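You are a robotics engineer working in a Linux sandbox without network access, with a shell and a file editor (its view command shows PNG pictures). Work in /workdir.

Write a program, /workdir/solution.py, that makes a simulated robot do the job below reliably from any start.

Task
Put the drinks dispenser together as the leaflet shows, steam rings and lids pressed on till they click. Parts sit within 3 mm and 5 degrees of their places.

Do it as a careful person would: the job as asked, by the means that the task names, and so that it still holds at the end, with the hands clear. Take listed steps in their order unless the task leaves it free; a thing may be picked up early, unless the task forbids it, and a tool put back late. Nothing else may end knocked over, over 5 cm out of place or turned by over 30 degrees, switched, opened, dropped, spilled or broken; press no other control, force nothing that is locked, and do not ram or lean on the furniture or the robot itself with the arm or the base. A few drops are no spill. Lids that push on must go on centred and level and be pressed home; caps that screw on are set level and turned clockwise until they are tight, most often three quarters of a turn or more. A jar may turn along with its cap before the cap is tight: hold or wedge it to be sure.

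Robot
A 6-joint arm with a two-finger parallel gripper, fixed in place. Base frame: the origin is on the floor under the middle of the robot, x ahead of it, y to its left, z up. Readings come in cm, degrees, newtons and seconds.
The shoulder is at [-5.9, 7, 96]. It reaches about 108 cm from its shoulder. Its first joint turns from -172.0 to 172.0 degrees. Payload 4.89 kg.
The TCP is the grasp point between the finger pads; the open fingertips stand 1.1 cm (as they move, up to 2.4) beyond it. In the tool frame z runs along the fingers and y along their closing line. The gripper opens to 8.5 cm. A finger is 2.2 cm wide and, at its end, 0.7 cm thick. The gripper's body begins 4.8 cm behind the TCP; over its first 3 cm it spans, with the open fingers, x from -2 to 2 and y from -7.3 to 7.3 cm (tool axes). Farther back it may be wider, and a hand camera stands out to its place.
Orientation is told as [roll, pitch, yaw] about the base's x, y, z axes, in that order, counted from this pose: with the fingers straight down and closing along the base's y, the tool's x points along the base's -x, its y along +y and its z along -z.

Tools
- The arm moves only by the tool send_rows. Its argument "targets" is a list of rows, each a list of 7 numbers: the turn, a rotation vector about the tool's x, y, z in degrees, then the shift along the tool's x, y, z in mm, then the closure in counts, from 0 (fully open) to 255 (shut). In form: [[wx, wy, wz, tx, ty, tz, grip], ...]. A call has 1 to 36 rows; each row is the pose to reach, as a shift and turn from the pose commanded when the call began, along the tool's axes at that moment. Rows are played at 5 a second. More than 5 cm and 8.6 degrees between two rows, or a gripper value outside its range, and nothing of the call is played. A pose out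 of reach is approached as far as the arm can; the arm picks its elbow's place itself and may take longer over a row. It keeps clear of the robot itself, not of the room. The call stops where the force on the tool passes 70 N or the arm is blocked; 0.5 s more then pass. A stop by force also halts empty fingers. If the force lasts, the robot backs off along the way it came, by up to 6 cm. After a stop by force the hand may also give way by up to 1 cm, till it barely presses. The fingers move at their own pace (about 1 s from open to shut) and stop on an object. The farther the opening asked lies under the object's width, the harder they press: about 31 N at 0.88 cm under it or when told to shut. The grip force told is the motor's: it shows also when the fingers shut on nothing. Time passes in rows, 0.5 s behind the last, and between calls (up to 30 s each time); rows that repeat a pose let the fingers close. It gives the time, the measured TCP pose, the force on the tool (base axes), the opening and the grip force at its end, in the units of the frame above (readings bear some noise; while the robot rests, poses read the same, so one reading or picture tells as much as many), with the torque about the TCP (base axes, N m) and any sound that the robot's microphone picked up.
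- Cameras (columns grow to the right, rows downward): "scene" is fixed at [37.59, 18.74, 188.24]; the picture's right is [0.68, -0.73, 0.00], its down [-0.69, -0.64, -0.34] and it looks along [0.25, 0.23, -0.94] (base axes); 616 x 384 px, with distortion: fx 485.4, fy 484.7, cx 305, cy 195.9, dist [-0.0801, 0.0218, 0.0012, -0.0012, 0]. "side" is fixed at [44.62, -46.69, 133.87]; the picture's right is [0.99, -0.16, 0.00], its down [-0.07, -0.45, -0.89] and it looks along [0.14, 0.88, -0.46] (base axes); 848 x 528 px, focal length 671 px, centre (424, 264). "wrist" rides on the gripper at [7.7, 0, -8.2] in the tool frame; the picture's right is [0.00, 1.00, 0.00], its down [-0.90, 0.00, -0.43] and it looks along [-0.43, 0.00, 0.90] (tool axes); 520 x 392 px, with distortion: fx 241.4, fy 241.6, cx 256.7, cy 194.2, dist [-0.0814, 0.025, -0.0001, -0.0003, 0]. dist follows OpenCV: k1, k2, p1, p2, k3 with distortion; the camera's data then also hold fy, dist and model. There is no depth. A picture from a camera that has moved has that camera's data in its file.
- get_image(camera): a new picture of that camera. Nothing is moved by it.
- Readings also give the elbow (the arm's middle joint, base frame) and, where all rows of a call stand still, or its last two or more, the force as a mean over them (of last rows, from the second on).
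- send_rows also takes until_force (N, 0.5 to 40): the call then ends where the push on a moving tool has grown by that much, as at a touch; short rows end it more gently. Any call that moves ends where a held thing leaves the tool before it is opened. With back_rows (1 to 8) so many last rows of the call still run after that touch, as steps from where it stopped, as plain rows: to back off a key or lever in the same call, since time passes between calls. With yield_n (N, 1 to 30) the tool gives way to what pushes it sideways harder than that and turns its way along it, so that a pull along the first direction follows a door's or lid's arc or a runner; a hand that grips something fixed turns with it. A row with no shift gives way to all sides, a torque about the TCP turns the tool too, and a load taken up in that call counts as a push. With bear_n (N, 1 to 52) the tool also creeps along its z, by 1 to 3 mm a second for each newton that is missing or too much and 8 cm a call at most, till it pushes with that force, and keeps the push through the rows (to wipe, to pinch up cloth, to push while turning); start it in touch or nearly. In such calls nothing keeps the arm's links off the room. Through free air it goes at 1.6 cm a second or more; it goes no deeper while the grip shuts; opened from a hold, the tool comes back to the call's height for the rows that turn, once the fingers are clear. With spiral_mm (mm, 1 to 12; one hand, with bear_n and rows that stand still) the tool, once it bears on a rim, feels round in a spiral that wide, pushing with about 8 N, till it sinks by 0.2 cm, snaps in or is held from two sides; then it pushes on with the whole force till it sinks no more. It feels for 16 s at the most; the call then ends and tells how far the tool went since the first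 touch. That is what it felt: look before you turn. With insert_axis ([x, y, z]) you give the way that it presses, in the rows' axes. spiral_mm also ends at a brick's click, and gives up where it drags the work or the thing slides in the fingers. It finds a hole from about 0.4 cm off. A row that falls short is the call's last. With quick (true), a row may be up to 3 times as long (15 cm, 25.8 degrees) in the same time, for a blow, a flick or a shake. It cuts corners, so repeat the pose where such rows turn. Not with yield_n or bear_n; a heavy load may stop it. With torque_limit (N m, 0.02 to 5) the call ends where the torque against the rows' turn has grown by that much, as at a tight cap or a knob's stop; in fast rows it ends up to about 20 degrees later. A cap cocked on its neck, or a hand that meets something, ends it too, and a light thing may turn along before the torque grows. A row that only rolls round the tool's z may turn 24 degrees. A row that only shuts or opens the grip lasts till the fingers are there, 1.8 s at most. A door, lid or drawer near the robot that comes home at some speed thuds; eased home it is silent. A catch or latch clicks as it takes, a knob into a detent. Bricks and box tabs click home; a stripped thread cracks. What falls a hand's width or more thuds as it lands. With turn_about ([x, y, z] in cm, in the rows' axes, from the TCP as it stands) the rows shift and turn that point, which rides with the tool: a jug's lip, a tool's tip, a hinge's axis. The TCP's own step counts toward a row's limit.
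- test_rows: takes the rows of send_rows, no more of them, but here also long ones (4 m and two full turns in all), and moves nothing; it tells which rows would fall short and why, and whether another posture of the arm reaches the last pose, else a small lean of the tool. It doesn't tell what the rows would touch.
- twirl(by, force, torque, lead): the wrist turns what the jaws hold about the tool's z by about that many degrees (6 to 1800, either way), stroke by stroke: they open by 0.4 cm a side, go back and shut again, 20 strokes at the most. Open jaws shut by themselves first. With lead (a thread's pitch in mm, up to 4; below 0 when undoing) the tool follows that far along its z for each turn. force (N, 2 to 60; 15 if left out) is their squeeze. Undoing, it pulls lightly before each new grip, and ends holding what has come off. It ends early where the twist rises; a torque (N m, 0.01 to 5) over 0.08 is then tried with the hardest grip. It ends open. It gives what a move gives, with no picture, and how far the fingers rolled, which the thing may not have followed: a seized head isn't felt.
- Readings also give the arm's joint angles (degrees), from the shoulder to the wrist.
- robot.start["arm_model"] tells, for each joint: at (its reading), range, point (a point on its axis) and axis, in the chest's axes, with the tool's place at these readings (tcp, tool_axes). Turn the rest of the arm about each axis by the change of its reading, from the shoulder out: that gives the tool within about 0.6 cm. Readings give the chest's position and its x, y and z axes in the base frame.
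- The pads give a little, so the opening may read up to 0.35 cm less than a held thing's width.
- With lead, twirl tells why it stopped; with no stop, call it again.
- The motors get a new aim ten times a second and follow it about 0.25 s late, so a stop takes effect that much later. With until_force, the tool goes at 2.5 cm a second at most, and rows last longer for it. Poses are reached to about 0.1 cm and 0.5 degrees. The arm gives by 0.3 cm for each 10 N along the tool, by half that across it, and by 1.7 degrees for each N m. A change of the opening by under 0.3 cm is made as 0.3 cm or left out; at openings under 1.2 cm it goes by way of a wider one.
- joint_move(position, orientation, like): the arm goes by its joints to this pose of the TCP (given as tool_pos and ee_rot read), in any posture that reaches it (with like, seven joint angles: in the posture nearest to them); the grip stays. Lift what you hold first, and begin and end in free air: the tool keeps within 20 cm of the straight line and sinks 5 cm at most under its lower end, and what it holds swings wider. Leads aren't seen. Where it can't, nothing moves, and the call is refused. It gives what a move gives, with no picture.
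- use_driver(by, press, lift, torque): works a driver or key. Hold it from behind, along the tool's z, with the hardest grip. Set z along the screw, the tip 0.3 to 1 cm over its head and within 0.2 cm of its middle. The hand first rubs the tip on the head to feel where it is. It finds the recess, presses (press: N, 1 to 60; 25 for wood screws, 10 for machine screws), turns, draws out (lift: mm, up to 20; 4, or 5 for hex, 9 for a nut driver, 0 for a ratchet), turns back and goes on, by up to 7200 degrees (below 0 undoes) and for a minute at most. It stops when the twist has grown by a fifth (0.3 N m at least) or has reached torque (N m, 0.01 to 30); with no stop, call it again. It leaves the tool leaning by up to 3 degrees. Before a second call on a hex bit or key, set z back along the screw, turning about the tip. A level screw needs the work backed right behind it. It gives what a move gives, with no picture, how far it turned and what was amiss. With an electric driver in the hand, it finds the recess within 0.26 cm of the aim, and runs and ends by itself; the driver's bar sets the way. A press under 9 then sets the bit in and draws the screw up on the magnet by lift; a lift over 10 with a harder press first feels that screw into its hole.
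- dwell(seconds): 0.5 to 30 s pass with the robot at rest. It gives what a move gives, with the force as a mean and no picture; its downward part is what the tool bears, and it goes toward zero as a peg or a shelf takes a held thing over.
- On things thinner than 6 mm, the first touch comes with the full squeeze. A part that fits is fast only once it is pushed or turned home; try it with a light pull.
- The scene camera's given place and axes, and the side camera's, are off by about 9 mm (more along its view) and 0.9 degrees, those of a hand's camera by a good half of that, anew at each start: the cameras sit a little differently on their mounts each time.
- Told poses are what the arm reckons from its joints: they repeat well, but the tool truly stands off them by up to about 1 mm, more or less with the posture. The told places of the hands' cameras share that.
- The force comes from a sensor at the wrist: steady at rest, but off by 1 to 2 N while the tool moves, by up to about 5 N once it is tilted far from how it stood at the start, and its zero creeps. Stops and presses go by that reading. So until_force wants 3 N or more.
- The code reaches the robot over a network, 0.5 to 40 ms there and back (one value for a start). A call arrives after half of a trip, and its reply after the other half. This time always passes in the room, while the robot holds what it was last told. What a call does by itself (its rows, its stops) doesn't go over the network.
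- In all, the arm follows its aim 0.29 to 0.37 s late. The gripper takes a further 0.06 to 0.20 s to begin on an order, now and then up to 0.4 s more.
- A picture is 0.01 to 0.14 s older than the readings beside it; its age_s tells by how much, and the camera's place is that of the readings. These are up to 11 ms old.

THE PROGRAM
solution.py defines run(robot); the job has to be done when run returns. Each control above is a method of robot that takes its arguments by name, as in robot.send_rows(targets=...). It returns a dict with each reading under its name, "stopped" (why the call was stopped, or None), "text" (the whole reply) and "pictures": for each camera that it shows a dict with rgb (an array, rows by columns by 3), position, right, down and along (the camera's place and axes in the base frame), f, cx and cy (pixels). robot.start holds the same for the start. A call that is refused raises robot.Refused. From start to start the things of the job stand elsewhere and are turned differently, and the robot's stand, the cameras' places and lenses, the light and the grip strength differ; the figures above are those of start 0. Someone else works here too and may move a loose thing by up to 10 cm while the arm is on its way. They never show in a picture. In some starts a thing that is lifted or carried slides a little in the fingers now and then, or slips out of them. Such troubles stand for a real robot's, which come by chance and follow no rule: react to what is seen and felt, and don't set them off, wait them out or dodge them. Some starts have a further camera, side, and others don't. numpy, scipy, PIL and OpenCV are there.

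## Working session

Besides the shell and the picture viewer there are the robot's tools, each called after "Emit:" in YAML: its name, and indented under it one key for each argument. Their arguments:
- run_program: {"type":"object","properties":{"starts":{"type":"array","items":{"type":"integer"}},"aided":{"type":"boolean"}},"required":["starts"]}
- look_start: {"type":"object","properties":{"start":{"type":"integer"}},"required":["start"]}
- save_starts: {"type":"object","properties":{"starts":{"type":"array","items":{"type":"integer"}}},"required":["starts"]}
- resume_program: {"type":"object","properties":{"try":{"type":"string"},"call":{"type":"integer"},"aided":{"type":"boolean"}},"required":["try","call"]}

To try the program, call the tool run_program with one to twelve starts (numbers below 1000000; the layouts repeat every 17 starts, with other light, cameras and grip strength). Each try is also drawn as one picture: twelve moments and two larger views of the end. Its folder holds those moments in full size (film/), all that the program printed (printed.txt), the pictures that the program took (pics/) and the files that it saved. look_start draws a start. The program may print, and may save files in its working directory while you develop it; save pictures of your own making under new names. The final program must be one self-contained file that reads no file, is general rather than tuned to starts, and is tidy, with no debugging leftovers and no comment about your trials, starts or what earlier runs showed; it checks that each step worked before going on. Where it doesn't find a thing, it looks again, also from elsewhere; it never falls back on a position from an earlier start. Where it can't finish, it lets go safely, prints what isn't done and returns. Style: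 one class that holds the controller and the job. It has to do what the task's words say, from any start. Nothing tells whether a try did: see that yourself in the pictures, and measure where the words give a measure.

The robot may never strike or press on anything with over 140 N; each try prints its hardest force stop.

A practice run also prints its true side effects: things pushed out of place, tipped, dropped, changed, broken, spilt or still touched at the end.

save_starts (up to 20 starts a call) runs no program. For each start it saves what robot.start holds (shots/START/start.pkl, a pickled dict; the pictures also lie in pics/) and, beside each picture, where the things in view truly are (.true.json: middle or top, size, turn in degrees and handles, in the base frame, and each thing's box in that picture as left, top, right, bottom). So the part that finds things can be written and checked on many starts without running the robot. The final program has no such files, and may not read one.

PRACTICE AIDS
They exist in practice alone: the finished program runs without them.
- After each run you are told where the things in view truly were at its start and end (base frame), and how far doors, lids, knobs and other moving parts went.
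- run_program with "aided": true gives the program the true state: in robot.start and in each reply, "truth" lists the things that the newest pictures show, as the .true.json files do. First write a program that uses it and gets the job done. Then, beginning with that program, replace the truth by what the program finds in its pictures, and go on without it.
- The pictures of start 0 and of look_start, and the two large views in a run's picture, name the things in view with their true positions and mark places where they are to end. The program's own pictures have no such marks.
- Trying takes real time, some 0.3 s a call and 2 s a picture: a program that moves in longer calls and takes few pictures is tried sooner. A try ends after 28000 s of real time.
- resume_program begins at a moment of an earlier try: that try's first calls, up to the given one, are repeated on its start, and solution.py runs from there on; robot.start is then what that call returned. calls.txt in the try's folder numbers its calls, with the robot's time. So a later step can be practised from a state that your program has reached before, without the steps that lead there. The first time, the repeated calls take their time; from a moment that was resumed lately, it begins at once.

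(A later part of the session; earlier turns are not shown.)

Emit:
run_program:
  starts: [6,7,8,9,10,11,12,13,14,15,16]
  aided: true

```text
start 6: the program ran to its end; ended at 47 s after 38 calls; force stops 0; side effects: none; picture: runs/011_start6/film.png
truly, at the start (base frame, cm): drinks dispenser body middle [60.4, 48.6, 81.9], turned -152.0 degrees; drip pan middle [85.4, 33.8, 75.7], turned -45.0 degrees; drip grid middle [77.2, 27.0, 75.5], turned -45.0 degrees; red nozzle middle [74.1, 39.5, 76.6], turned -45.0 degrees; mixing funnel middle [66.0, 28.6, 76.7], turned -45.0 degrees; orange canister middle [48.1, 68.6, 78.3], turned -45.0 degrees; powder stirrer middle [21.9, 81.5, 76.8], turned 48.0 degrees; red nozzle middle [89.6, 16.3, 75.6], turned 38.0 degrees; mixing funnel middle [72.4, 22.2, 76.7], turned -45.0 degrees; cocoa canister middle [41.7, 75.0, 78.3], turned -45.0 degrees; powder stirrer middle [33.8, 67.0, 77.8], turned -45.0 degrees; red nozzle middle [95.5, 17.6, 75.6], turned -42.0 degrees; mixing funnel middle [78.8, 15.8, 76.7], turned -45.0 degrees; tea canister middle [35.4, 81.3, 78.3], turned -45.0 degrees; powder stirrer middle [42.6, 52.1, 76.8], turned 137.0 degrees; steam ring middle [61.1, 21.9, 75.7], turned 50.0 degrees
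truly, at the end (base frame, cm): drinks dispenser body middle [60.4, 48.6, 81.9], turned -152.0 degrees; drip pan middle [85.4, 33.8, 75.7], turned -45.0 degrees; drip grid middle [77.2, 27.0, 75.5], turned -45.0 degrees; red nozzle middle [74.1, 39.5, 76.6], turned -45.0 degrees; mixing funnel middle [66.0, 28.6, 76.7], turned -45.0 degrees; orange canister middle [48.1, 68.6, 78.3], turned -45.0 degrees; powder stirrer middle [21.9, 81.5, 76.8], turned 48.0 degrees; red nozzle middle [89.6, 16.3, 75.6], turned 38.0 degrees; mixing funnel middle [72.4, 22.2, 76.7], turned -45.0 degrees; cocoa canister middle [41.7, 75.0, 78.3], turned -45.0 degrees; powder stirrer middle [33.8, 67.0, 77.8], turned -45.0 degrees; red nozzle middle [95.5, 17.6, 75.6], turned -42.0 degrees; mixing funnel middle [78.8, 15.8, 76.7], turned -45.0 degrees; tea canister middle [35.4, 81.3, 78.3], turned -45.0 degrees; powder stirrer middle [42.6, 52.1, 76.8], turned 137.0 degrees; steam ring middle [61.1, 21.9, 75.7], turned 50.0 degrees
12 7

start 7: the program ran to its end; ended at 48 s after 38 calls; force stops 0; side effects: none; picture: runs/011_start7/film.png
truly, at the start (base frame, cm): drinks dispenser body middle [58.5, 57.1, 81.9], turned -45.0 degrees; drip pan middle [85.4, 40.9, 75.7], turned -45.0 degrees; drip grid middle [77.2, 34.1, 75.5], turned -45.0 degrees; red nozzle middle [66.8, 45.8, 75.5], turned 150.0 degrees; mixing funnel middle [66.0, 35.6, 76.7], turned -45.0 degrees; orange canister middle [52.5, 76.9, 78.3], turned 130.0 degrees; powder stirrer middle [21.4, 88.1, 76.8], turned -114.0 degrees; red nozzle middle [88.7, 24.5, 75.6], turned 113.0 degrees; mixing funnel middle [72.4, 29.3, 76.7], turned -45.0 degrees; cocoa canister middle [41.7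, 82.0, 78.3], turned -45.0 degrees; powder stirrer middle [33.8, 74.1, 77.8], turned -45.0 degrees; red nozzle middle [87.5, 33.1, 76.6], turned -45.0 degrees; mixing funnel middle [78.8, 22.9, 76.7], turned -45.0 degrees; tea canister middle [37.4, 90.6, 78.3], turned -36.0 degrees; powder stirrer middle [39.6, 55.2, 76.8], turned 44.0 degrees; steam ring middle [61.2, 30.8, 75.7], turned -45.0 degrees
truly, at the end (base frame, cm): drinks dispenser body middle [58.5, 57.1, 81.9], turned -45.0 degrees; drip pan middle [85.4, 40.9, 75.7], turned -45.0 degrees; drip grid middle [77.2, 34.1, 75.5], turned -45.0 degrees; red nozzle middle [66.8, 45.8, 75.5], turned 150.0 degrees; mixing funnel middle [66.0, 35.6, 76.7], turned -45.0 degrees; orange canister middle [52.5, 76.9, 78.3], turned 130.0 degrees; powder stirrer middle [21.4, 88.1, 76.8], turned -114.0 degrees; red nozzle middle [88.7, 24.5, 75.6], turned 113.0 degrees; mixing funnel middle [72.4, 29.3, 76.7], turned -45.0 degrees; cocoa canister middle [41.7, 82.0, 78.3], turned -45.0 degrees; powder stirrer middle [33.8, 74.1, 77.8], turned -45.0 degrees; red nozzle middle [87.5, 33.1, 76.6], turned -45.0 degrees; mixing funnel middle [78.8, 22.9, 76.7], turned -45.0 degrees; tea canister middle [37.4, 90.6, 78.3], turned -36.0 degrees; powder stirrer middle [39.6, 55.2, 76.8], turned 44.0 degrees; steam ring middle [61.2, 30.8, 75.7], turned -45.0 degrees
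12 7

start 8: the program ran to its end; ended at 49 s after 38 calls; force stops 0; side effects: none; picture: runs/011_start8/film.png
truly, at the start (base frame, cm): drinks dispenser body middle [60.4, 45.5, 81.9], turned -42.0 degrees; drip pan middle [86.3, 27.1, 75.7], turned -50.0 degrees; drip grid middle [77.6, 21.0, 75.5], turned -50.0 degrees; red nozzle middle [75.5, 33.7, 76.6], turned -50.0 degrees; mixing funnel middle [89.3, 8.1, 76.2], turned -145.0 degrees; orange canister middle [48.1, 61.5, 78.3], turned -45.0 degrees; powder stirrer middle [29.8, 74.9, 77.8], turned -52.0 degrees; red nozzle middle [78.9, 29.7, 76.6], turned -50.0 degrees; mixing funnel middle [72.4, 16.6, 76.7], turned -50.0 degrees; cocoa canister middle [41.7, 67.9, 78.3], turned -45.0 degrees; powder stirrer middle [33.8, 60.0, 77.8], turned -45.0 degrees; red nozzle middle [87.8, 19.2, 76.6], turned -50.0 degrees; mixing funnel middle [78.2, 9.7, 76.7], turned -50.0 degrees; tea canister middle [39.9, 79.2, 78.3], turned 156.0 degrees; powder stirrer middle [43.8, 51.9, 77.8], turned 40.0 degrees; steam ring middle [63.3, 18.4, 75.7], turned 147.0 degrees
truly, at the end (base frame, cm): drinks dispenser body middle [60.4, 45.5, 81.9], turned -42.0 degrees; drip pan middle [86.3, 27.1, 75.7], turned -50.0 degrees; drip grid middle [77.6, 21.0, 75.5], turned -50.0 degrees; red nozzle middle [75.5, 33.7, 76.6], turned -50.0 degrees; mixing funnel middle [89.3, 8.1, 76.2], turned -145.0 degrees; orange canister middle [48.1, 61.5, 78.3], turned -45.0 degrees; powder stirrer middle [29.8, 74.9, 77.8], turned -52.0 degrees; red nozzle middle [78.9, 29.7, 76.6], turned -50.0 degrees; mixing funnel middle [72.4, 16.6, 76.7], turned -50.0 degrees; cocoa canister middle [41.7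, 67.9, 78.3], turned -45.0 degrees; powder stirrer middle [33.8, 60.0, 77.8], turned -45.0 degrees; red nozzle middle [87.8, 19.2, 76.6], turned -50.0 degrees; mixing funnel middle [78.2, 9.7, 76.7], turned -50.0 degrees; tea canister middle [39.9, 79.2, 78.3], turned 156.0 degrees; powder stirrer middle [43.8, 51.9, 77.8], turned 40.0 degrees; steam ring middle [63.3, 18.4, 75.7], turned 147.0 degrees
12 7

start 9: the program ran to its end; ended at 49 s after 38 calls; force stops 0; side effects: none; picture: runs/011_start9/film.png
truly, at the start (base frame, cm): drinks dispenser body middle [58.2, 50.1, 81.9], turned -125.0 degrees; drip pan middle [87.9, 37.7, 75.7], turned -40.0 degrees; drip grid middle [80.4, 30.2, 75.5], turned -40.0 degrees; red nozzle middle [69.9, 43.2, 75.2], turned -51.0 degrees; mixing funnel middle [93.7, 21.2, 75.7], turned 67.0 degrees; orange canister middle [53.1, 75.5, 78.3], turned 135.0 degrees; powder stirrer middle [26.5, 82.9, 77.3], turned 158.0 degrees; red nozzle middle [80.1, 39.0, 76.6], turned -40.0 degrees; mixing funnel middle [76.1, 25.0, 76.7], turned -40.0 degrees; cocoa canister middle [45.3, 78.5, 78.3], turned -45.0 degrees; powder stirrer middle [37.3, 70.6, 77.8], turned -45.0 degrees; red nozzle middle [87.4, 14.8, 75.6], turned 171.0 degrees; mixing funnel middle [83.0, 19.2, 76.7], turned -40.0 degrees; tea canister middle [42.4, 90.9, 78.3], turned -144.0 degrees; powder stirrer middle [44.8, 64.5, 77.8], turned -14.0 degrees; steam ring middle [64.8, 25.5, 75.7], turned -40.0 degrees
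truly, at the end (base frame, cm): drinks dispenser body middle [58.2, 50.1, 81.9], turned -125.0 degrees; drip pan middle [87.9, 37.7, 75.7], turned -40.0 degrees; drip grid middle [80.4, 30.2, 75.5], turned -40.0 degrees; red nozzle middle [69.9, 43.2, 75.2], turned -51.0 degrees; mixing funnel middle [93.7, 21.2, 75.7], turned 67.0 degrees; orange canister middle [53.1, 75.5, 78.3], turned 135.0 degrees; powder stirrer middle [26.5, 82.9, 77.3], turned 158.0 degrees; red nozzle middle [80.1, 39.0, 76.6], turned -40.0 degrees; mixing funnel middle [76.1, 25.0, 76.7], turned -40.0 degrees; cocoa canister middle [45.3, 78.5, 78.3], turned -45.0 degrees; powder stirrer middle [37.3, 70.6, 77.8], turned -45.0 degrees; red nozzle middle [87.4, 14.8, 75.6], turned 171.0 degrees; mixing funnel middle [83.0, 19.2, 76.7], turned -40.0 degrees; tea canister middle [42.4, 90.9, 78.3], turned -144.0 degrees; powder stirrer middle [44.8, 64.5, 77.8], turned -14.0 degrees; steam ring middle [64.8, 25.5, 75.7], turned -40.0 degrees
12 7

start 10: the program ran to its end; ended at 45 s after 38 calls; force stops 0; side effects: none; picture: runs/011_start10/film.png
truly, at the start (base frame, cm): drinks dispenser body middle [67.0, 49.7, 81.9], turned -47.0 degrees; drip pan middle [92.5, 33.8, 75.7], turned -45.0 degrees; drip grid middle [84.3, 27.0, 75.5], turned -45.0 degrees; red nozzle middle [81.2, 39.5, 76.6], turned -45.0 degrees; mixing funnel middle [73.1, 28.6, 76.7], turned -45.0 degrees; orange canister middle [55.2, 68.6, 78.3], turned -45.0 degrees; powder stirrer middle [34.5, 73.4, 77.8], turned -45.0 degrees; red nozzle middle [96.0, 15.4, 75.6], turned -56.0 degrees; mixing funnel middle [79.5, 22.2, 76.7], turned -45.0 degrees; cocoa canister middle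 [48.8, 75.0, 78.3], turned -45.0 degrees; powder stirrer middle [40.9, 67.0, 77.8], turned -45.0 degrees; red nozzle middle [72.2, 19.4, 76.6], turned 120.0 degrees; mixing funnel middle [85.8, 15.8, 76.7], turned -45.0 degrees; tea canister middle [45.8, 85.5, 78.3], turned -35.0 degrees; powder stirrer middle [42.9, 55.8, 77.8], turned 121.0 degrees; steam ring middle [82.8, 6.4, 75.4], turned 147.0 degrees
truly, at the end (base frame, cm): drinks dispenser body middle [67.0, 49.7, 81.9], turned -47.0 degrees; drip pan middle [92.5, 33.8, 75.7], turned -45.0 degrees; drip grid middle [84.3, 27.0, 75.5], turned -45.0 degrees; red nozzle middle [81.2, 39.5, 76.6], turned -45.0 degrees; mixing funnel middle [73.1, 28.6, 76.7], turned -45.0 degrees; orange canister middle [55.2, 68.6, 78.3], turned -45.0 degrees; powder stirrer middle [34.5, 73.4, 77.8], turned -45.0 degrees; red nozzle middle [96.0, 15.4, 75.6], turned -56.0 degrees; mixing funnel middle [79.5, 22.2, 76.7], turned -45.0 degrees; cocoa canister middle [48.8, 75.0, 78.3], turned -45.0 degrees; powder stirrer middle [40.9, 67.0, 77.8], turned -45.0 degrees; red nozzle middle [72.2, 19.4, 76.6], turned 120.0 degrees; mixing funnel middle [85.8, 15.8, 76.7], turned -45.0 degrees; tea canister middle [45.8, 85.5, 78.3], turned -35.0 degrees; powder stirrer middle [42.9, 55.8, 77.8], turned 121.0 degrees; steam ring middle [82.8, 6.4, 75.4], turned 147.0 degrees
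12 7

start 11: the program ran to its end; ended at 48 s after 38 calls; force stops 0; side effects: none; picture: runs/011_start11/film.png
truly, at the start (base frame, cm): drinks dispenser body middle [69.5, -27.9, 81.9], turned -136.0 degrees; drip pan middle [52.3, -54.9, 75.7], turned -135.0 degrees; drip grid middle [45.5, -46.6, 75.5], turned -135.0 degrees; red nozzle middle [58.0, -43.6, 76.6], turned -135.0 degrees; mixing funnel middle [47.2, -35.5, 76.7], turned -135.0 degrees; orange canister middle [86.6, -16.1, 78.3], turned -136.0 degrees; powder stirrer middle [94.9, 7.5, 77.8], turned 112.0 degrees; red nozzle middle [54.3, -47.3, 76.6], turned -135.0 degrees; mixing funnel middle [40.8, -41.8, 76.7], turned -135.0 degrees; cocoa canister middle [93.1, -9.8, 78.3], turned -136.0 degrees; powder stirrer middle [85.4, -1.7, 77.8], turned -136.0 degrees; red nozzle middle [36.8, -46.7, 76.6], turned -76.0 degrees; mixing funnel middle [37.7, -62.4, 75.7], turned 80.0 degrees; tea canister middle [99.6, -3.6, 78.3], turned -136.0 degrees; powder stirrer middle [60.4, -13.9, 76.8], turned 167.0 degrees; steam ring middle [42.4, -30.6, 75.7], turned -135.0 degrees
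truly, at the end (base frame, cm): drinks dispenser body middle [69.5, -27.9, 81.9], turned -136.0 degrees; drip pan middle [52.3, -54.9, 75.7], turned -135.0 degrees; drip grid middle [45.5, -46.6, 75.5], turned -135.0 degrees; red nozzle middle [58.0, -43.6, 76.6], turned -135.0 degrees; mixing funnel middle [47.2, -35.5, 76.7], turned -135.0 degrees; orange canister middle [86.6, -16.1, 78.3], turned -136.0 degrees; powder stirrer middle [94.9, 7.5, 77.8], turned 112.0 degrees; red nozzle middle [54.3, -47.3, 76.6], turned -135.0 degrees; mixing funnel middle [40.8, -41.8, 76.7], turned -135.0 degrees; cocoa canister middle [93.1, -9.8, 78.3], turned -136.0 degrees; powder stirrer middle [85.4, -1.7, 77.8], turned -136.0 degrees; red nozzle middle [36.8, -46.7, 76.6], turned -76.0 degrees; mixing funnel middle [37.7, -62.4, 75.7], turned 80.0 degrees; tea canister middle [99.6, -3.6, 78.3], turned -136.0 degrees; powder stirrer middle [60.4, -13.9, 76.8], turned 167.0 degrees; steam ring middle [42.4, -30.6, 75.7], turned -135.0 degrees
12 7

start 12: the program ran to its end; ended at 52 s after 38 calls; force stops 0; side effects: none; picture: runs/011_start12/film.png
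truly, at the start (base frame, cm): drinks dispenser body middle [56.0, 46.2, 81.9], turned -46.0 degrees; drip pan middle [80.5, 28.8, 75.7], turned -44.0 degrees; drip grid middle [72.5, 21.8, 75.5], turned -44.0 degrees; red nozzle middle [69.1, 34.2, 76.6], turned -44.0 degrees; mixing funnel middle [61.3, 23.1, 76.7], turned -44.0 degrees; orange canister middle [44.5, 65.6, 78.3], turned -44.0 degrees; powder stirrer middle [17.6, 77.4, 76.8], turned 130.0 degrees; red nozzle middle [74.3, 11.8, 76.6], turned 8.0 degrees; mixing funnel middle [89.8, 15.8, 75.7], turned 9.0 degrees; cocoa canister middle [38.1, 72.0, 78.3], turned -44.0 degrees; powder stirrer middle [30.2, 64.0, 77.8], turned -44.0 degrees; red nozzle middle [88.0, 12.5, 75.2], turned 19.0 degrees; mixing funnel middle [74.8, 0.8, 75.7], turned 137.0 degrees; tea canister middle [31.6, 78.3, 78.3], turned -44.0 degrees; powder stirrer middle [36.6, 57.7, 77.8], turned -44.0 degrees; steam ring middle [56.6, 18.2, 75.7], turned -44.0 degrees
truly, at the end (base frame, cm): drinks dispenser body middle [56.0, 46.2, 81.9], turned -46.0 degrees; drip pan middle [80.5, 28.8, 75.7], turned -44.0 degrees; drip grid middle [72.5, 21.8, 75.5], turned -44.0 degrees; red nozzle middle [69.1, 34.2, 76.6], turned -44.0 degrees; mixing funnel middle [61.3, 23.1, 76.7], turned -44.0 degrees; orange canister middle [44.5, 65.6, 78.3], turned -44.0 degrees; powder stirrer middle [17.6, 77.4, 76.8], turned 130.0 degrees; red nozzle middle [74.3, 11.8, 76.6], turned 8.0 degrees; mixing funnel middle [89.8, 15.8, 75.7], turned 9.0 degrees; cocoa canister middle [38.1, 72.0, 78.3], turned -44.0 degrees; powder stirrer middle [30.2, 64.0, 77.8], turned -44.0 degrees; red nozzle middle [88.0, 12.5, 75.2], turned 19.0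 degrees; mixing funnel middle [74.8, 0.8, 75.7], turned 137.0 degrees; tea canister middle [31.6, 78.3, 78.3], turned -44.0 degrees; powder stirrer middle [36.6, 57.7, 77.8], turned -44.0 degrees; steam ring middle [56.6, 18.2, 75.7], turned -44.0 degrees
12 7

start 13: the program ran to its end; ended at 47 s after 38 calls; force stops 0; side effects: none; picture: runs/011_start13/film.png
truly, at the start (base frame, cm): drinks dispenser body middle [66.1, 49.5, 81.9], turned -50.0 degrees; drip pan middle [92.5, 33.8, 75.7], turned -45.0 degrees; drip grid middle [84.3, 27.0, 75.5], turned -45.0 degrees; red nozzle middle [83.1, 43.1, 76.6], turned 54.0 degrees; mixing funnel middle [73.1, 28.6, 76.7], turned -45.0 degrees; orange canister middle [55.2, 68.6, 78.3], turned -45.0 degrees; powder stirrer middle [29.2, 80.0, 76.8], turned 150.0 degrees; red nozzle middle [90.8, 9.8, 75.6], turned 155.0 degrees; mixing funnel middle [79.5, 22.2, 76.7], turned -45.0 degrees; cocoa canister middle [48.8, 75.0, 78.3], turned -45.0 degrees; powder stirrer middle [40.9, 67.0, 77.8], turned -45.0 degrees; red nozzle middle [87.0, 6.3, 75.6], turned 156.0 degrees; mixing funnel middle [103.2, 23.5, 75.7], turned -125.0 degrees; tea canister middle [42.4, 81.3, 78.3], turned -45.0 degrees; powder stirrer middle [44.6, 61.0, 77.8], turned 72.0 degrees; steam ring middle [68.3, 23.8, 75.7], turned -45.0 degrees
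truly, at the end (base frame, cm): drinks dispenser body middle [66.1, 49.5, 81.9], turned -50.0 degrees; drip pan middle [92.5, 33.8, 75.7], turned -45.0 degrees; drip grid middle [84.3, 27.0, 75.5], turned -45.0 degrees; red nozzle middle [83.1, 43.1, 76.6], turned 54.0 degrees; mixing funnel middle [73.1, 28.6, 76.7], turned -45.0 degrees; orange canister middle [55.2, 68.6, 78.3], turned -45.0 degrees; powder stirrer middle [29.2, 80.0, 76.8], turned 150.0 degrees; red nozzle middle [90.8, 9.8, 75.6], turned 155.0 degrees; mixing funnel middle [79.5, 22.2, 76.7], turned -45.0 degrees; cocoa canister middle [48.8, 75.0, 78.3], turned -45.0 degrees; powder stirrer middle [40.9, 67.0, 77.8], turned -45.0 degrees; red nozzle middle [87.0, 6.3, 75.6], turned 156.0 degrees; mixing funnel middle [103.2, 23.5, 75.7], turned -125.0 degrees; tea canister middle [42.4, 81.3, 78.3], turned -45.0 degrees; powder stirrer middle [44.6, 61.0, 77.8], turned 72.0 degrees; steam ring middle [68.3, 23.8, 75.7], turned -45.0 degrees
12 7

start 14: the program ran to its end; ended at 50 s after 38 calls; force stops 0; side effects: none; picture: runs/011_start14/film.png
truly, at the start (base frame, cm): drinks dispenser body middle [57.6, 50.3, 81.9], turned -51.0 degrees; drip pan middle [81.9, 30.3, 75.7], turned -45.0 degrees; drip grid middle [73.7, 23.5, 75.5], turned -45.0 degrees; red nozzle middle [69.4, 38.7, 76.6], turned -120.0 degrees; mixing funnel middle [62.5, 25.0, 76.7], turned -45.0 degrees; orange canister middle [44.5, 65.1, 78.3], turned -45.0 degrees; powder stirrer middle [24.0, 80.0, 76.8], turned 141.0 degrees; red nozzle middle [89.8, 16.8, 75.6], turned -122.0 degrees; mixing funnel middle [68.9, 18.7, 76.7], turned -45.0 degrees; cocoa canister middle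 [38.2, 71.4, 78.3], turned -45.0 degrees; powder stirrer middle [28.2, 62.4, 77.8], turned -137.0 degrees; red nozzle middle [74.9, 11.1, 76.6], turned 48.0 degrees; mixing funnel middle [81.6, 8.6, 75.7], turned -107.0 degrees; tea canister middle [31.8, 77.8, 78.3], turned -45.0 degrees; powder stirrer middle [40.8, 36.8, 76.8], turned 64.0 degrees; steam ring middle [57.7, 20.2, 75.7], turned -45.0 degrees
truly, at the end (base frame, cm): drinks dispenser body middle [57.6, 50.3, 81.9], turned -51.0 degrees; drip pan middle [81.9, 30.3, 75.7], turned -45.0 degrees; drip grid middle [73.7, 23.5, 75.5], turned -45.0 degrees; red nozzle middle [69.4, 38.7, 76.6], turned -120.0 degrees; mixing funnel middle [62.5, 25.0, 76.7], turned -45.0 degrees; orange canister middle [44.5, 65.1, 78.3], turned -45.0 degrees; powder stirrer middle [24.0, 80.0, 76.8], turned 141.0 degrees; red nozzle middle [89.8, 16.8, 75.6], turned -122.0 degrees; mixing funnel middle [68.9, 18.7, 76.7], turned -45.0 degrees; cocoa canister middle [38.2, 71.4, 78.3], turned -45.0 degrees; powder stirrer middle [28.2, 62.4, 77.8], turned -137.0 degrees; red nozzle middle [74.9, 11.1, 76.6], turned 48.0 degrees; mixing funnel middle [81.6, 8.6, 75.7], turned -107.0 degrees; tea canister middle [31.8, 77.8, 78.3], turned -45.0 degrees; powder stirrer middle [40.8, 36.8, 76.8], turned 64.0 degrees; steam ring middle [57.7, 20.2, 75.7], turned -45.0 degrees
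12 7

start 15: the program ran to its end; ended at 42 s after 32 calls; force stops 0; side effects: none; picture: runs/011_start15/film.png
truly, at the start (base frame, cm): drinks dispenser body middle [69.6, 61.1, 81.9], turned 153.0 degrees; drip pan middle [92.5, 40.9, 75.7], turned -45.0 degrees; drip grid middle [84.3, 34.1, 75.5], turned -45.0 degrees; red nozzle middle [81.2, 46.5, 76.6], turned -45.0 degrees; mixing funnel middle [73.1, 35.6, 76.7], turned -45.0 degrees; orange canister middle [55.2, 75.7, 78.3], turned -45.0 degrees; powder stirrer middle [30.5, 87.3, 76.8], turned -12.0 degrees; red nozzle middle [84.9, 42.8, 76.6], turned -45.0 degrees; mixing funnel middle [79.5, 29.3, 76.7], turned -45.0 degrees; cocoa canister middle [48.8, 82.0, 78.3], turned -45.0 degrees; powder stirrer middle [40.9, 74.1, 77.8], turned -45.0 degrees; red nozzle middle [100.5, 28.1, 75.6], turned 141.0 degrees; mixing funnel middle [94.7, 21.8, 75.7], turned 87.0 degrees; tea canister middle [42.4, 88.4, 78.3], turned -45.0 degrees; powder stirrer middle [36.8, 59.3, 77.8], turned -121.0 degrees; steam ring middle [68.3, 30.8, 75.7], turned -45.0 degrees
truly, at the end (base frame, cm): drinks dispenser body middle [69.6, 61.1, 81.9], turned 153.0 degrees; drip pan middle [92.5, 40.9, 75.7], turned -45.0 degrees; drip grid middle [84.3, 34.1, 75.5], turned -45.0 degrees; red nozzle middle [81.2, 46.5, 76.6], turned -45.0 degrees; mixing funnel middle [73.1, 35.6, 76.7], turned -45.0 degrees; orange canister middle [55.2, 75.7, 78.3], turned -45.0 degrees; powder stirrer middle [30.5, 87.3, 76.8], turned -12.0 degrees; red nozzle middle [84.9, 42.8, 76.6], turned -45.0 degrees; mixing funnel middle [79.5, 29.3, 76.7], turned -45.0 degrees; cocoa canister middle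 [48.8, 82.0, 78.3], turned -45.0 degrees; powder stirrer middle [40.9, 74.1, 77.8], turned -45.0 degrees; red nozzle middle [100.5, 28.1, 75.6], turned 141.0 degrees; mixing funnel middle [94.7, 21.8, 75.7], turned 87.0 degrees; tea canister middle [42.4, 88.4, 78.3], turned -45.0 degrees; powder stirrer middle [36.8, 59.3, 77.8], turned -121.0 degrees; steam ring middle [68.3, 30.8, 75.7], turned -45.0 degrees
12 4

start 16: the program ran to its end; ended at 51 s after 38 calls; force stops 0; side effects: none; picture: runs/011_start16/film.png
truly, at the start (base frame, cm): drinks dispenser body middle [65.6, 43.0, 81.9], turned -45.0 degrees; drip pan middle [92.5, 26.7, 75.7], turned -45.0 degrees; drip grid middle [84.3, 19.9, 75.5], turned -45.0 degrees; red nozzle middle [81.3, 39.1, 75.2], turned -140.0 degrees; mixing funnel middle [73.1, 21.5, 76.7], turned -45.0 degrees; orange canister middle [55.2, 61.5, 78.3], turned -45.0 degrees; powder stirrer middle [32.7, 67.0, 77.8], turned -148.0 degrees; red nozzle middle [96.0, 8.6, 75.6], turned 66.0 degrees; mixing funnel middle [79.5, 15.1, 76.7], turned -45.0 degrees; cocoa canister middle [48.8, 67.9, 78.3], turned -45.0 degrees; powder stirrer middle [40.9, 60.0, 77.8], turned -45.0 degrees; red nozzle middle [103.4, 16.8, 75.6], turned 46.0 degrees; mixing funnel middle [85.8, 8.8, 76.7], turned -45.0 degrees; tea canister middle [42.4, 74.2, 78.3], turned -45.0 degrees; powder stirrer middle [44.6, 47.0, 77.8], turned -111.0 degrees; steam ring middle [68.3, 16.7, 75.7], turned -45.0 degrees
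truly, at the end (base frame, cm): drinks dispenser body middle [65.6, 43.0, 81.9], turned -45.0 degrees; drip pan middle [92.5, 26.7, 75.7], turned -45.0 degrees; drip grid middle [84.3, 19.9, 75.5], turned -45.0 degrees; red nozzle middle [81.3, 39.1, 75.2], turned -140.0 degrees; mixing funnel middle [73.1, 21.5, 76.7], turned -45.0 degrees; orange canister middle [55.2, 61.5, 78.3], turned -45.0 degrees; powder stirrer middle [32.7, 67.0, 77.8], turned -148.0 degrees; red nozzle middle [96.0, 8.6, 75.6], turned 66.0 degrees; mixing funnel middle [79.5, 15.1, 76.7], turned -45.0 degrees; cocoa canister middle [48.8, 67.9, 78.3], turned -45.0 degrees; powder stirrer middle [40.9, 60.0, 77.8], turned -45.0 degrees; red nozzle middle [103.4, 16.8, 75.6], turned 46.0 degrees; mixing funnel middle [85.8, 8.8, 76.7], turned -45.0 degrees; tea canister middle [42.4, 74.2, 78.3], turned -45.0 degrees; powder stirrer middle [44.6, 47.0, 77.8], turned -111.0 degrees; steam ring middle [68.3, 16.7, 75.7], turned -45.0 degrees
12 7
```

```bash
cd /workdir; ls; ls dev src runs; cat src/a_geometry.py
```

```text
dev
pics
runs
shots
solution.py
src
start0
dev:
ba.py
base.py
base2.py
body.pkl
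cam.py
collect.py
f1.py
f2.py
fitdev.py
kin.py
matplotlib_free.py
rect.py
sheet.py

runs:
002_start4
003_start0
004_start0
005_start0
007_start0
008_start0
009_start0
010_start0
010_start1
010_start2
010_start3
010_start4
010_start5
011_start10
011_start11
011_start12
011_start13
011_start14
011_start15
011_start16
011_start6
011_start7
011_start8
011_start9

src:
a_geometry.py
"""Assembles the drinks dispenser in the leaflet's order.

Lengths are in cm, poses are 4 x 4 matrices in the robot's base frame. Every thing has a small solid model.
The models are fitted to the edges in the wrist camera's pictures, and they also serve to choose grips and paths
that touch nothing.
"""
from itertools import product
from types import SimpleNamespace

import cv2
import numpy as np
from scipy import ndimage
from scipy.spatial.transform import Rotation

X, Y, Z = np.eye(3)


# ---------------------------------------------------------------- poses

def norm(v):
    return np.linalg.norm(v, axis=-1)


def unit(v):
    return v / np.maximum(norm(v), 1e-9)[..., None]


def frame(rotation=np.eye(3), place=(0, 0, 0)):
    rotation, place = np.asarray(rotation, float), np.asarray(place, float)
    pose = np.zeros(np.broadcast_shapes(rotation.shape[:-2], place.shape[:-1]) + (4, 4))
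    pose[..., :3, :3], pose[..., :3, 3], pose[..., 3, 3] = rotation, place, 1
    return pose


def shift(*place):
    return frame(place=place[0] if len(place) == 1 else place)


def turn(axis, degrees):
    return frame(Rotation.from_rotvec(np.multiply.outer(np.radians(degrees), axis)).as_matrix())


def twist(step):
    """The pose for a shift (first three) and a rotation vector (last three)."""
    return frame(Rotation.from_rotvec(step[3:]).as_matrix(), step[:3])


def untwist(pose):
    return np.concatenate([pose[..., :3, 3], Rotation.from_matrix(pose[..., :3, :3]).as_rotvec()], -1)


def inverse(pose):
    back = np.swapaxes(pose[..., :3, :3], -1, -2)
    return frame(back, -(back @ pose[..., :3, 3:])[..., 0])


def moved(pose, points):
    return points @ np.swapaxes(pose[..., :3, :3], -1, -2) + pose[..., None, :3, 3]


def angle_between(a, b):
    return np.degrees(np.arccos(np.clip((a * b).sum(-1), -1, 1)))


def heading(pose):
    return np.degrees(np.arctan2(pose[1, 0], pose[0, 0]))


def bearing(degrees):
    a = np.radians(degrees)
    return np.stack([np.cos(a), np.sin(a), 0 * a], -1)


def blend(start, end, shares):
    """Poses on the straight way from start to end."""
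    swing = Rotation.from_matrix(end[:3, :3] @ start[:3, :3].T).as_rotvec()
    shares = np.asarray(shares, float)[:, None]
    return frame(Rotation.from_rotvec(shares * swing).as_matrix() @ start[:3, :3],
                 start[:3, 3] + shares * (end[:3, 3] - start[:3, 3]))


def gaps(path):
    """Shift and turn (degrees) between the poses of a path."""
    steps = untwist(inverse(path[:-1]) @ path[1:])
    return norm(steps[:, :3]), np.degrees(norm(steps[:, 3:]))


def line(*poses, step=0.5):
    path = [poses[0][None]]
    for start, end in zip(poses, poses[1:]):
        far, swing = gaps(np.array([start, end]))
        count = int(max(far[0] / step, swing[0] / (4 * step))) + 1
        path.append(blend(start, end, np.arange(1, count + 1) / count))
    return np.concatenate(path)


# ---------------------------------------------------------------- the arm and the hand

UPPER_ARM, FOREARM, SIDE_STEP, WRIST_LINK, HAND_LENGTH = 42.5, 39.2, 13.4, 10.0, 24.2
FULL_STRETCH = 81.4
FULL_OPENING = 8.5
FINGERS_DOWN = np.diag([-1.0, 1.0, -1.0])
CAMERA_MOUNT = frame(np.array([[0, 1, 0], [-0.9031, 0, -0.4294], [-0.4294, 0, 0.9031]]).T, (7.7, 0, -8.2))


def posture(poses, shoulder):
    """For tool poses: base turn, reach and height of the wrist, slope of the wrist link, wrist bend, tool roll."""
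    along = poses[..., :3, 2]
    wrist = poses[..., :3, 3] - HAND_LENGTH * along - shoulder
    base = np.arctan2(wrist[..., 1], wrist[..., 0]) - np.arcsin(SIDE_STEP / np.maximum(norm(wrist[..., :2]), 14))
    out, across = bearing(np.degrees(base)), bearing(np.degrees(base) + 90)
    link = unit(np.cross(along, across))
    inner = wrist - WRIST_LINK * link
    return np.stack([base, (inner * out).sum(-1), inner[..., 2], np.arctan2(link[..., 2], (link * out).sum(-1)),
                     np.radians(angle_between(along, across)),
                     np.arctan2((poses[..., :3, 1] * link).sum(-1), -(poses[..., :3, 0] * link).sum(-1))], -1)


def arm_frames(q, shoulder):
    """For postures: the tool pose and the points elbow, forearm's end, wrist, hand's root."""
    base, reach, height, slope, bend, roll = (q[..., i, None] for i in range(6))
    out, across = bearing(np.degrees(q[..., 0])), bearing(np.degrees(q[..., 0]) + 90)
    link = np.cos(slope) * out + np.sin(slope) * Z
    along = np.cos(bend) * across + np.sin(bend) * np.cross(across, link)
    tool_x = np.sin(roll) * np.cross(link, along) - np.cos(roll) * link
    inner = shoulder + reach * out + height * Z
    root = inner + SIDE_STEP * across + WRIST_LINK * link
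    span = np.hypot(reach, height)
    lean = np.arctan2(height, reach) + np.arccos(np.clip(
        (UPPER_ARM ** 2 + span ** 2 - FOREARM ** 2) / (2 * UPPER_ARM * span), -1, 1))
    elbow = shoulder + UPPER_ARM * (np.cos(lean) * out + np.sin(lean) * Z)
    pose = frame(np.stack([tool_x, np.cross(along, tool_x), along], -1), root + HAND_LENGTH * along)
    return pose, elbow, inner, inner + SIDE_STEP * across, root


def stretch(q):
    return np.hypot(q[..., 1], q[..., 2])


def reachable(q):
    return ((stretch(q) < FULL_STRETCH) & (q[..., 1] > 22) & (abs(q[..., 0]) < np.radians(165))
            & (abs(q[..., 3]) < np.radians(80)) & (abs(q[..., 4] - np.pi / 2) < np.radians(72))
            & (abs(q[..., 5]) < np.radians(170)))


def fingertip(opening):
    """How far the fingertips stand beyond the TCP."""
    return np.sqrt(5.714 ** 2 - (opening / 2 - 0.49) ** 2) - 3.203
```

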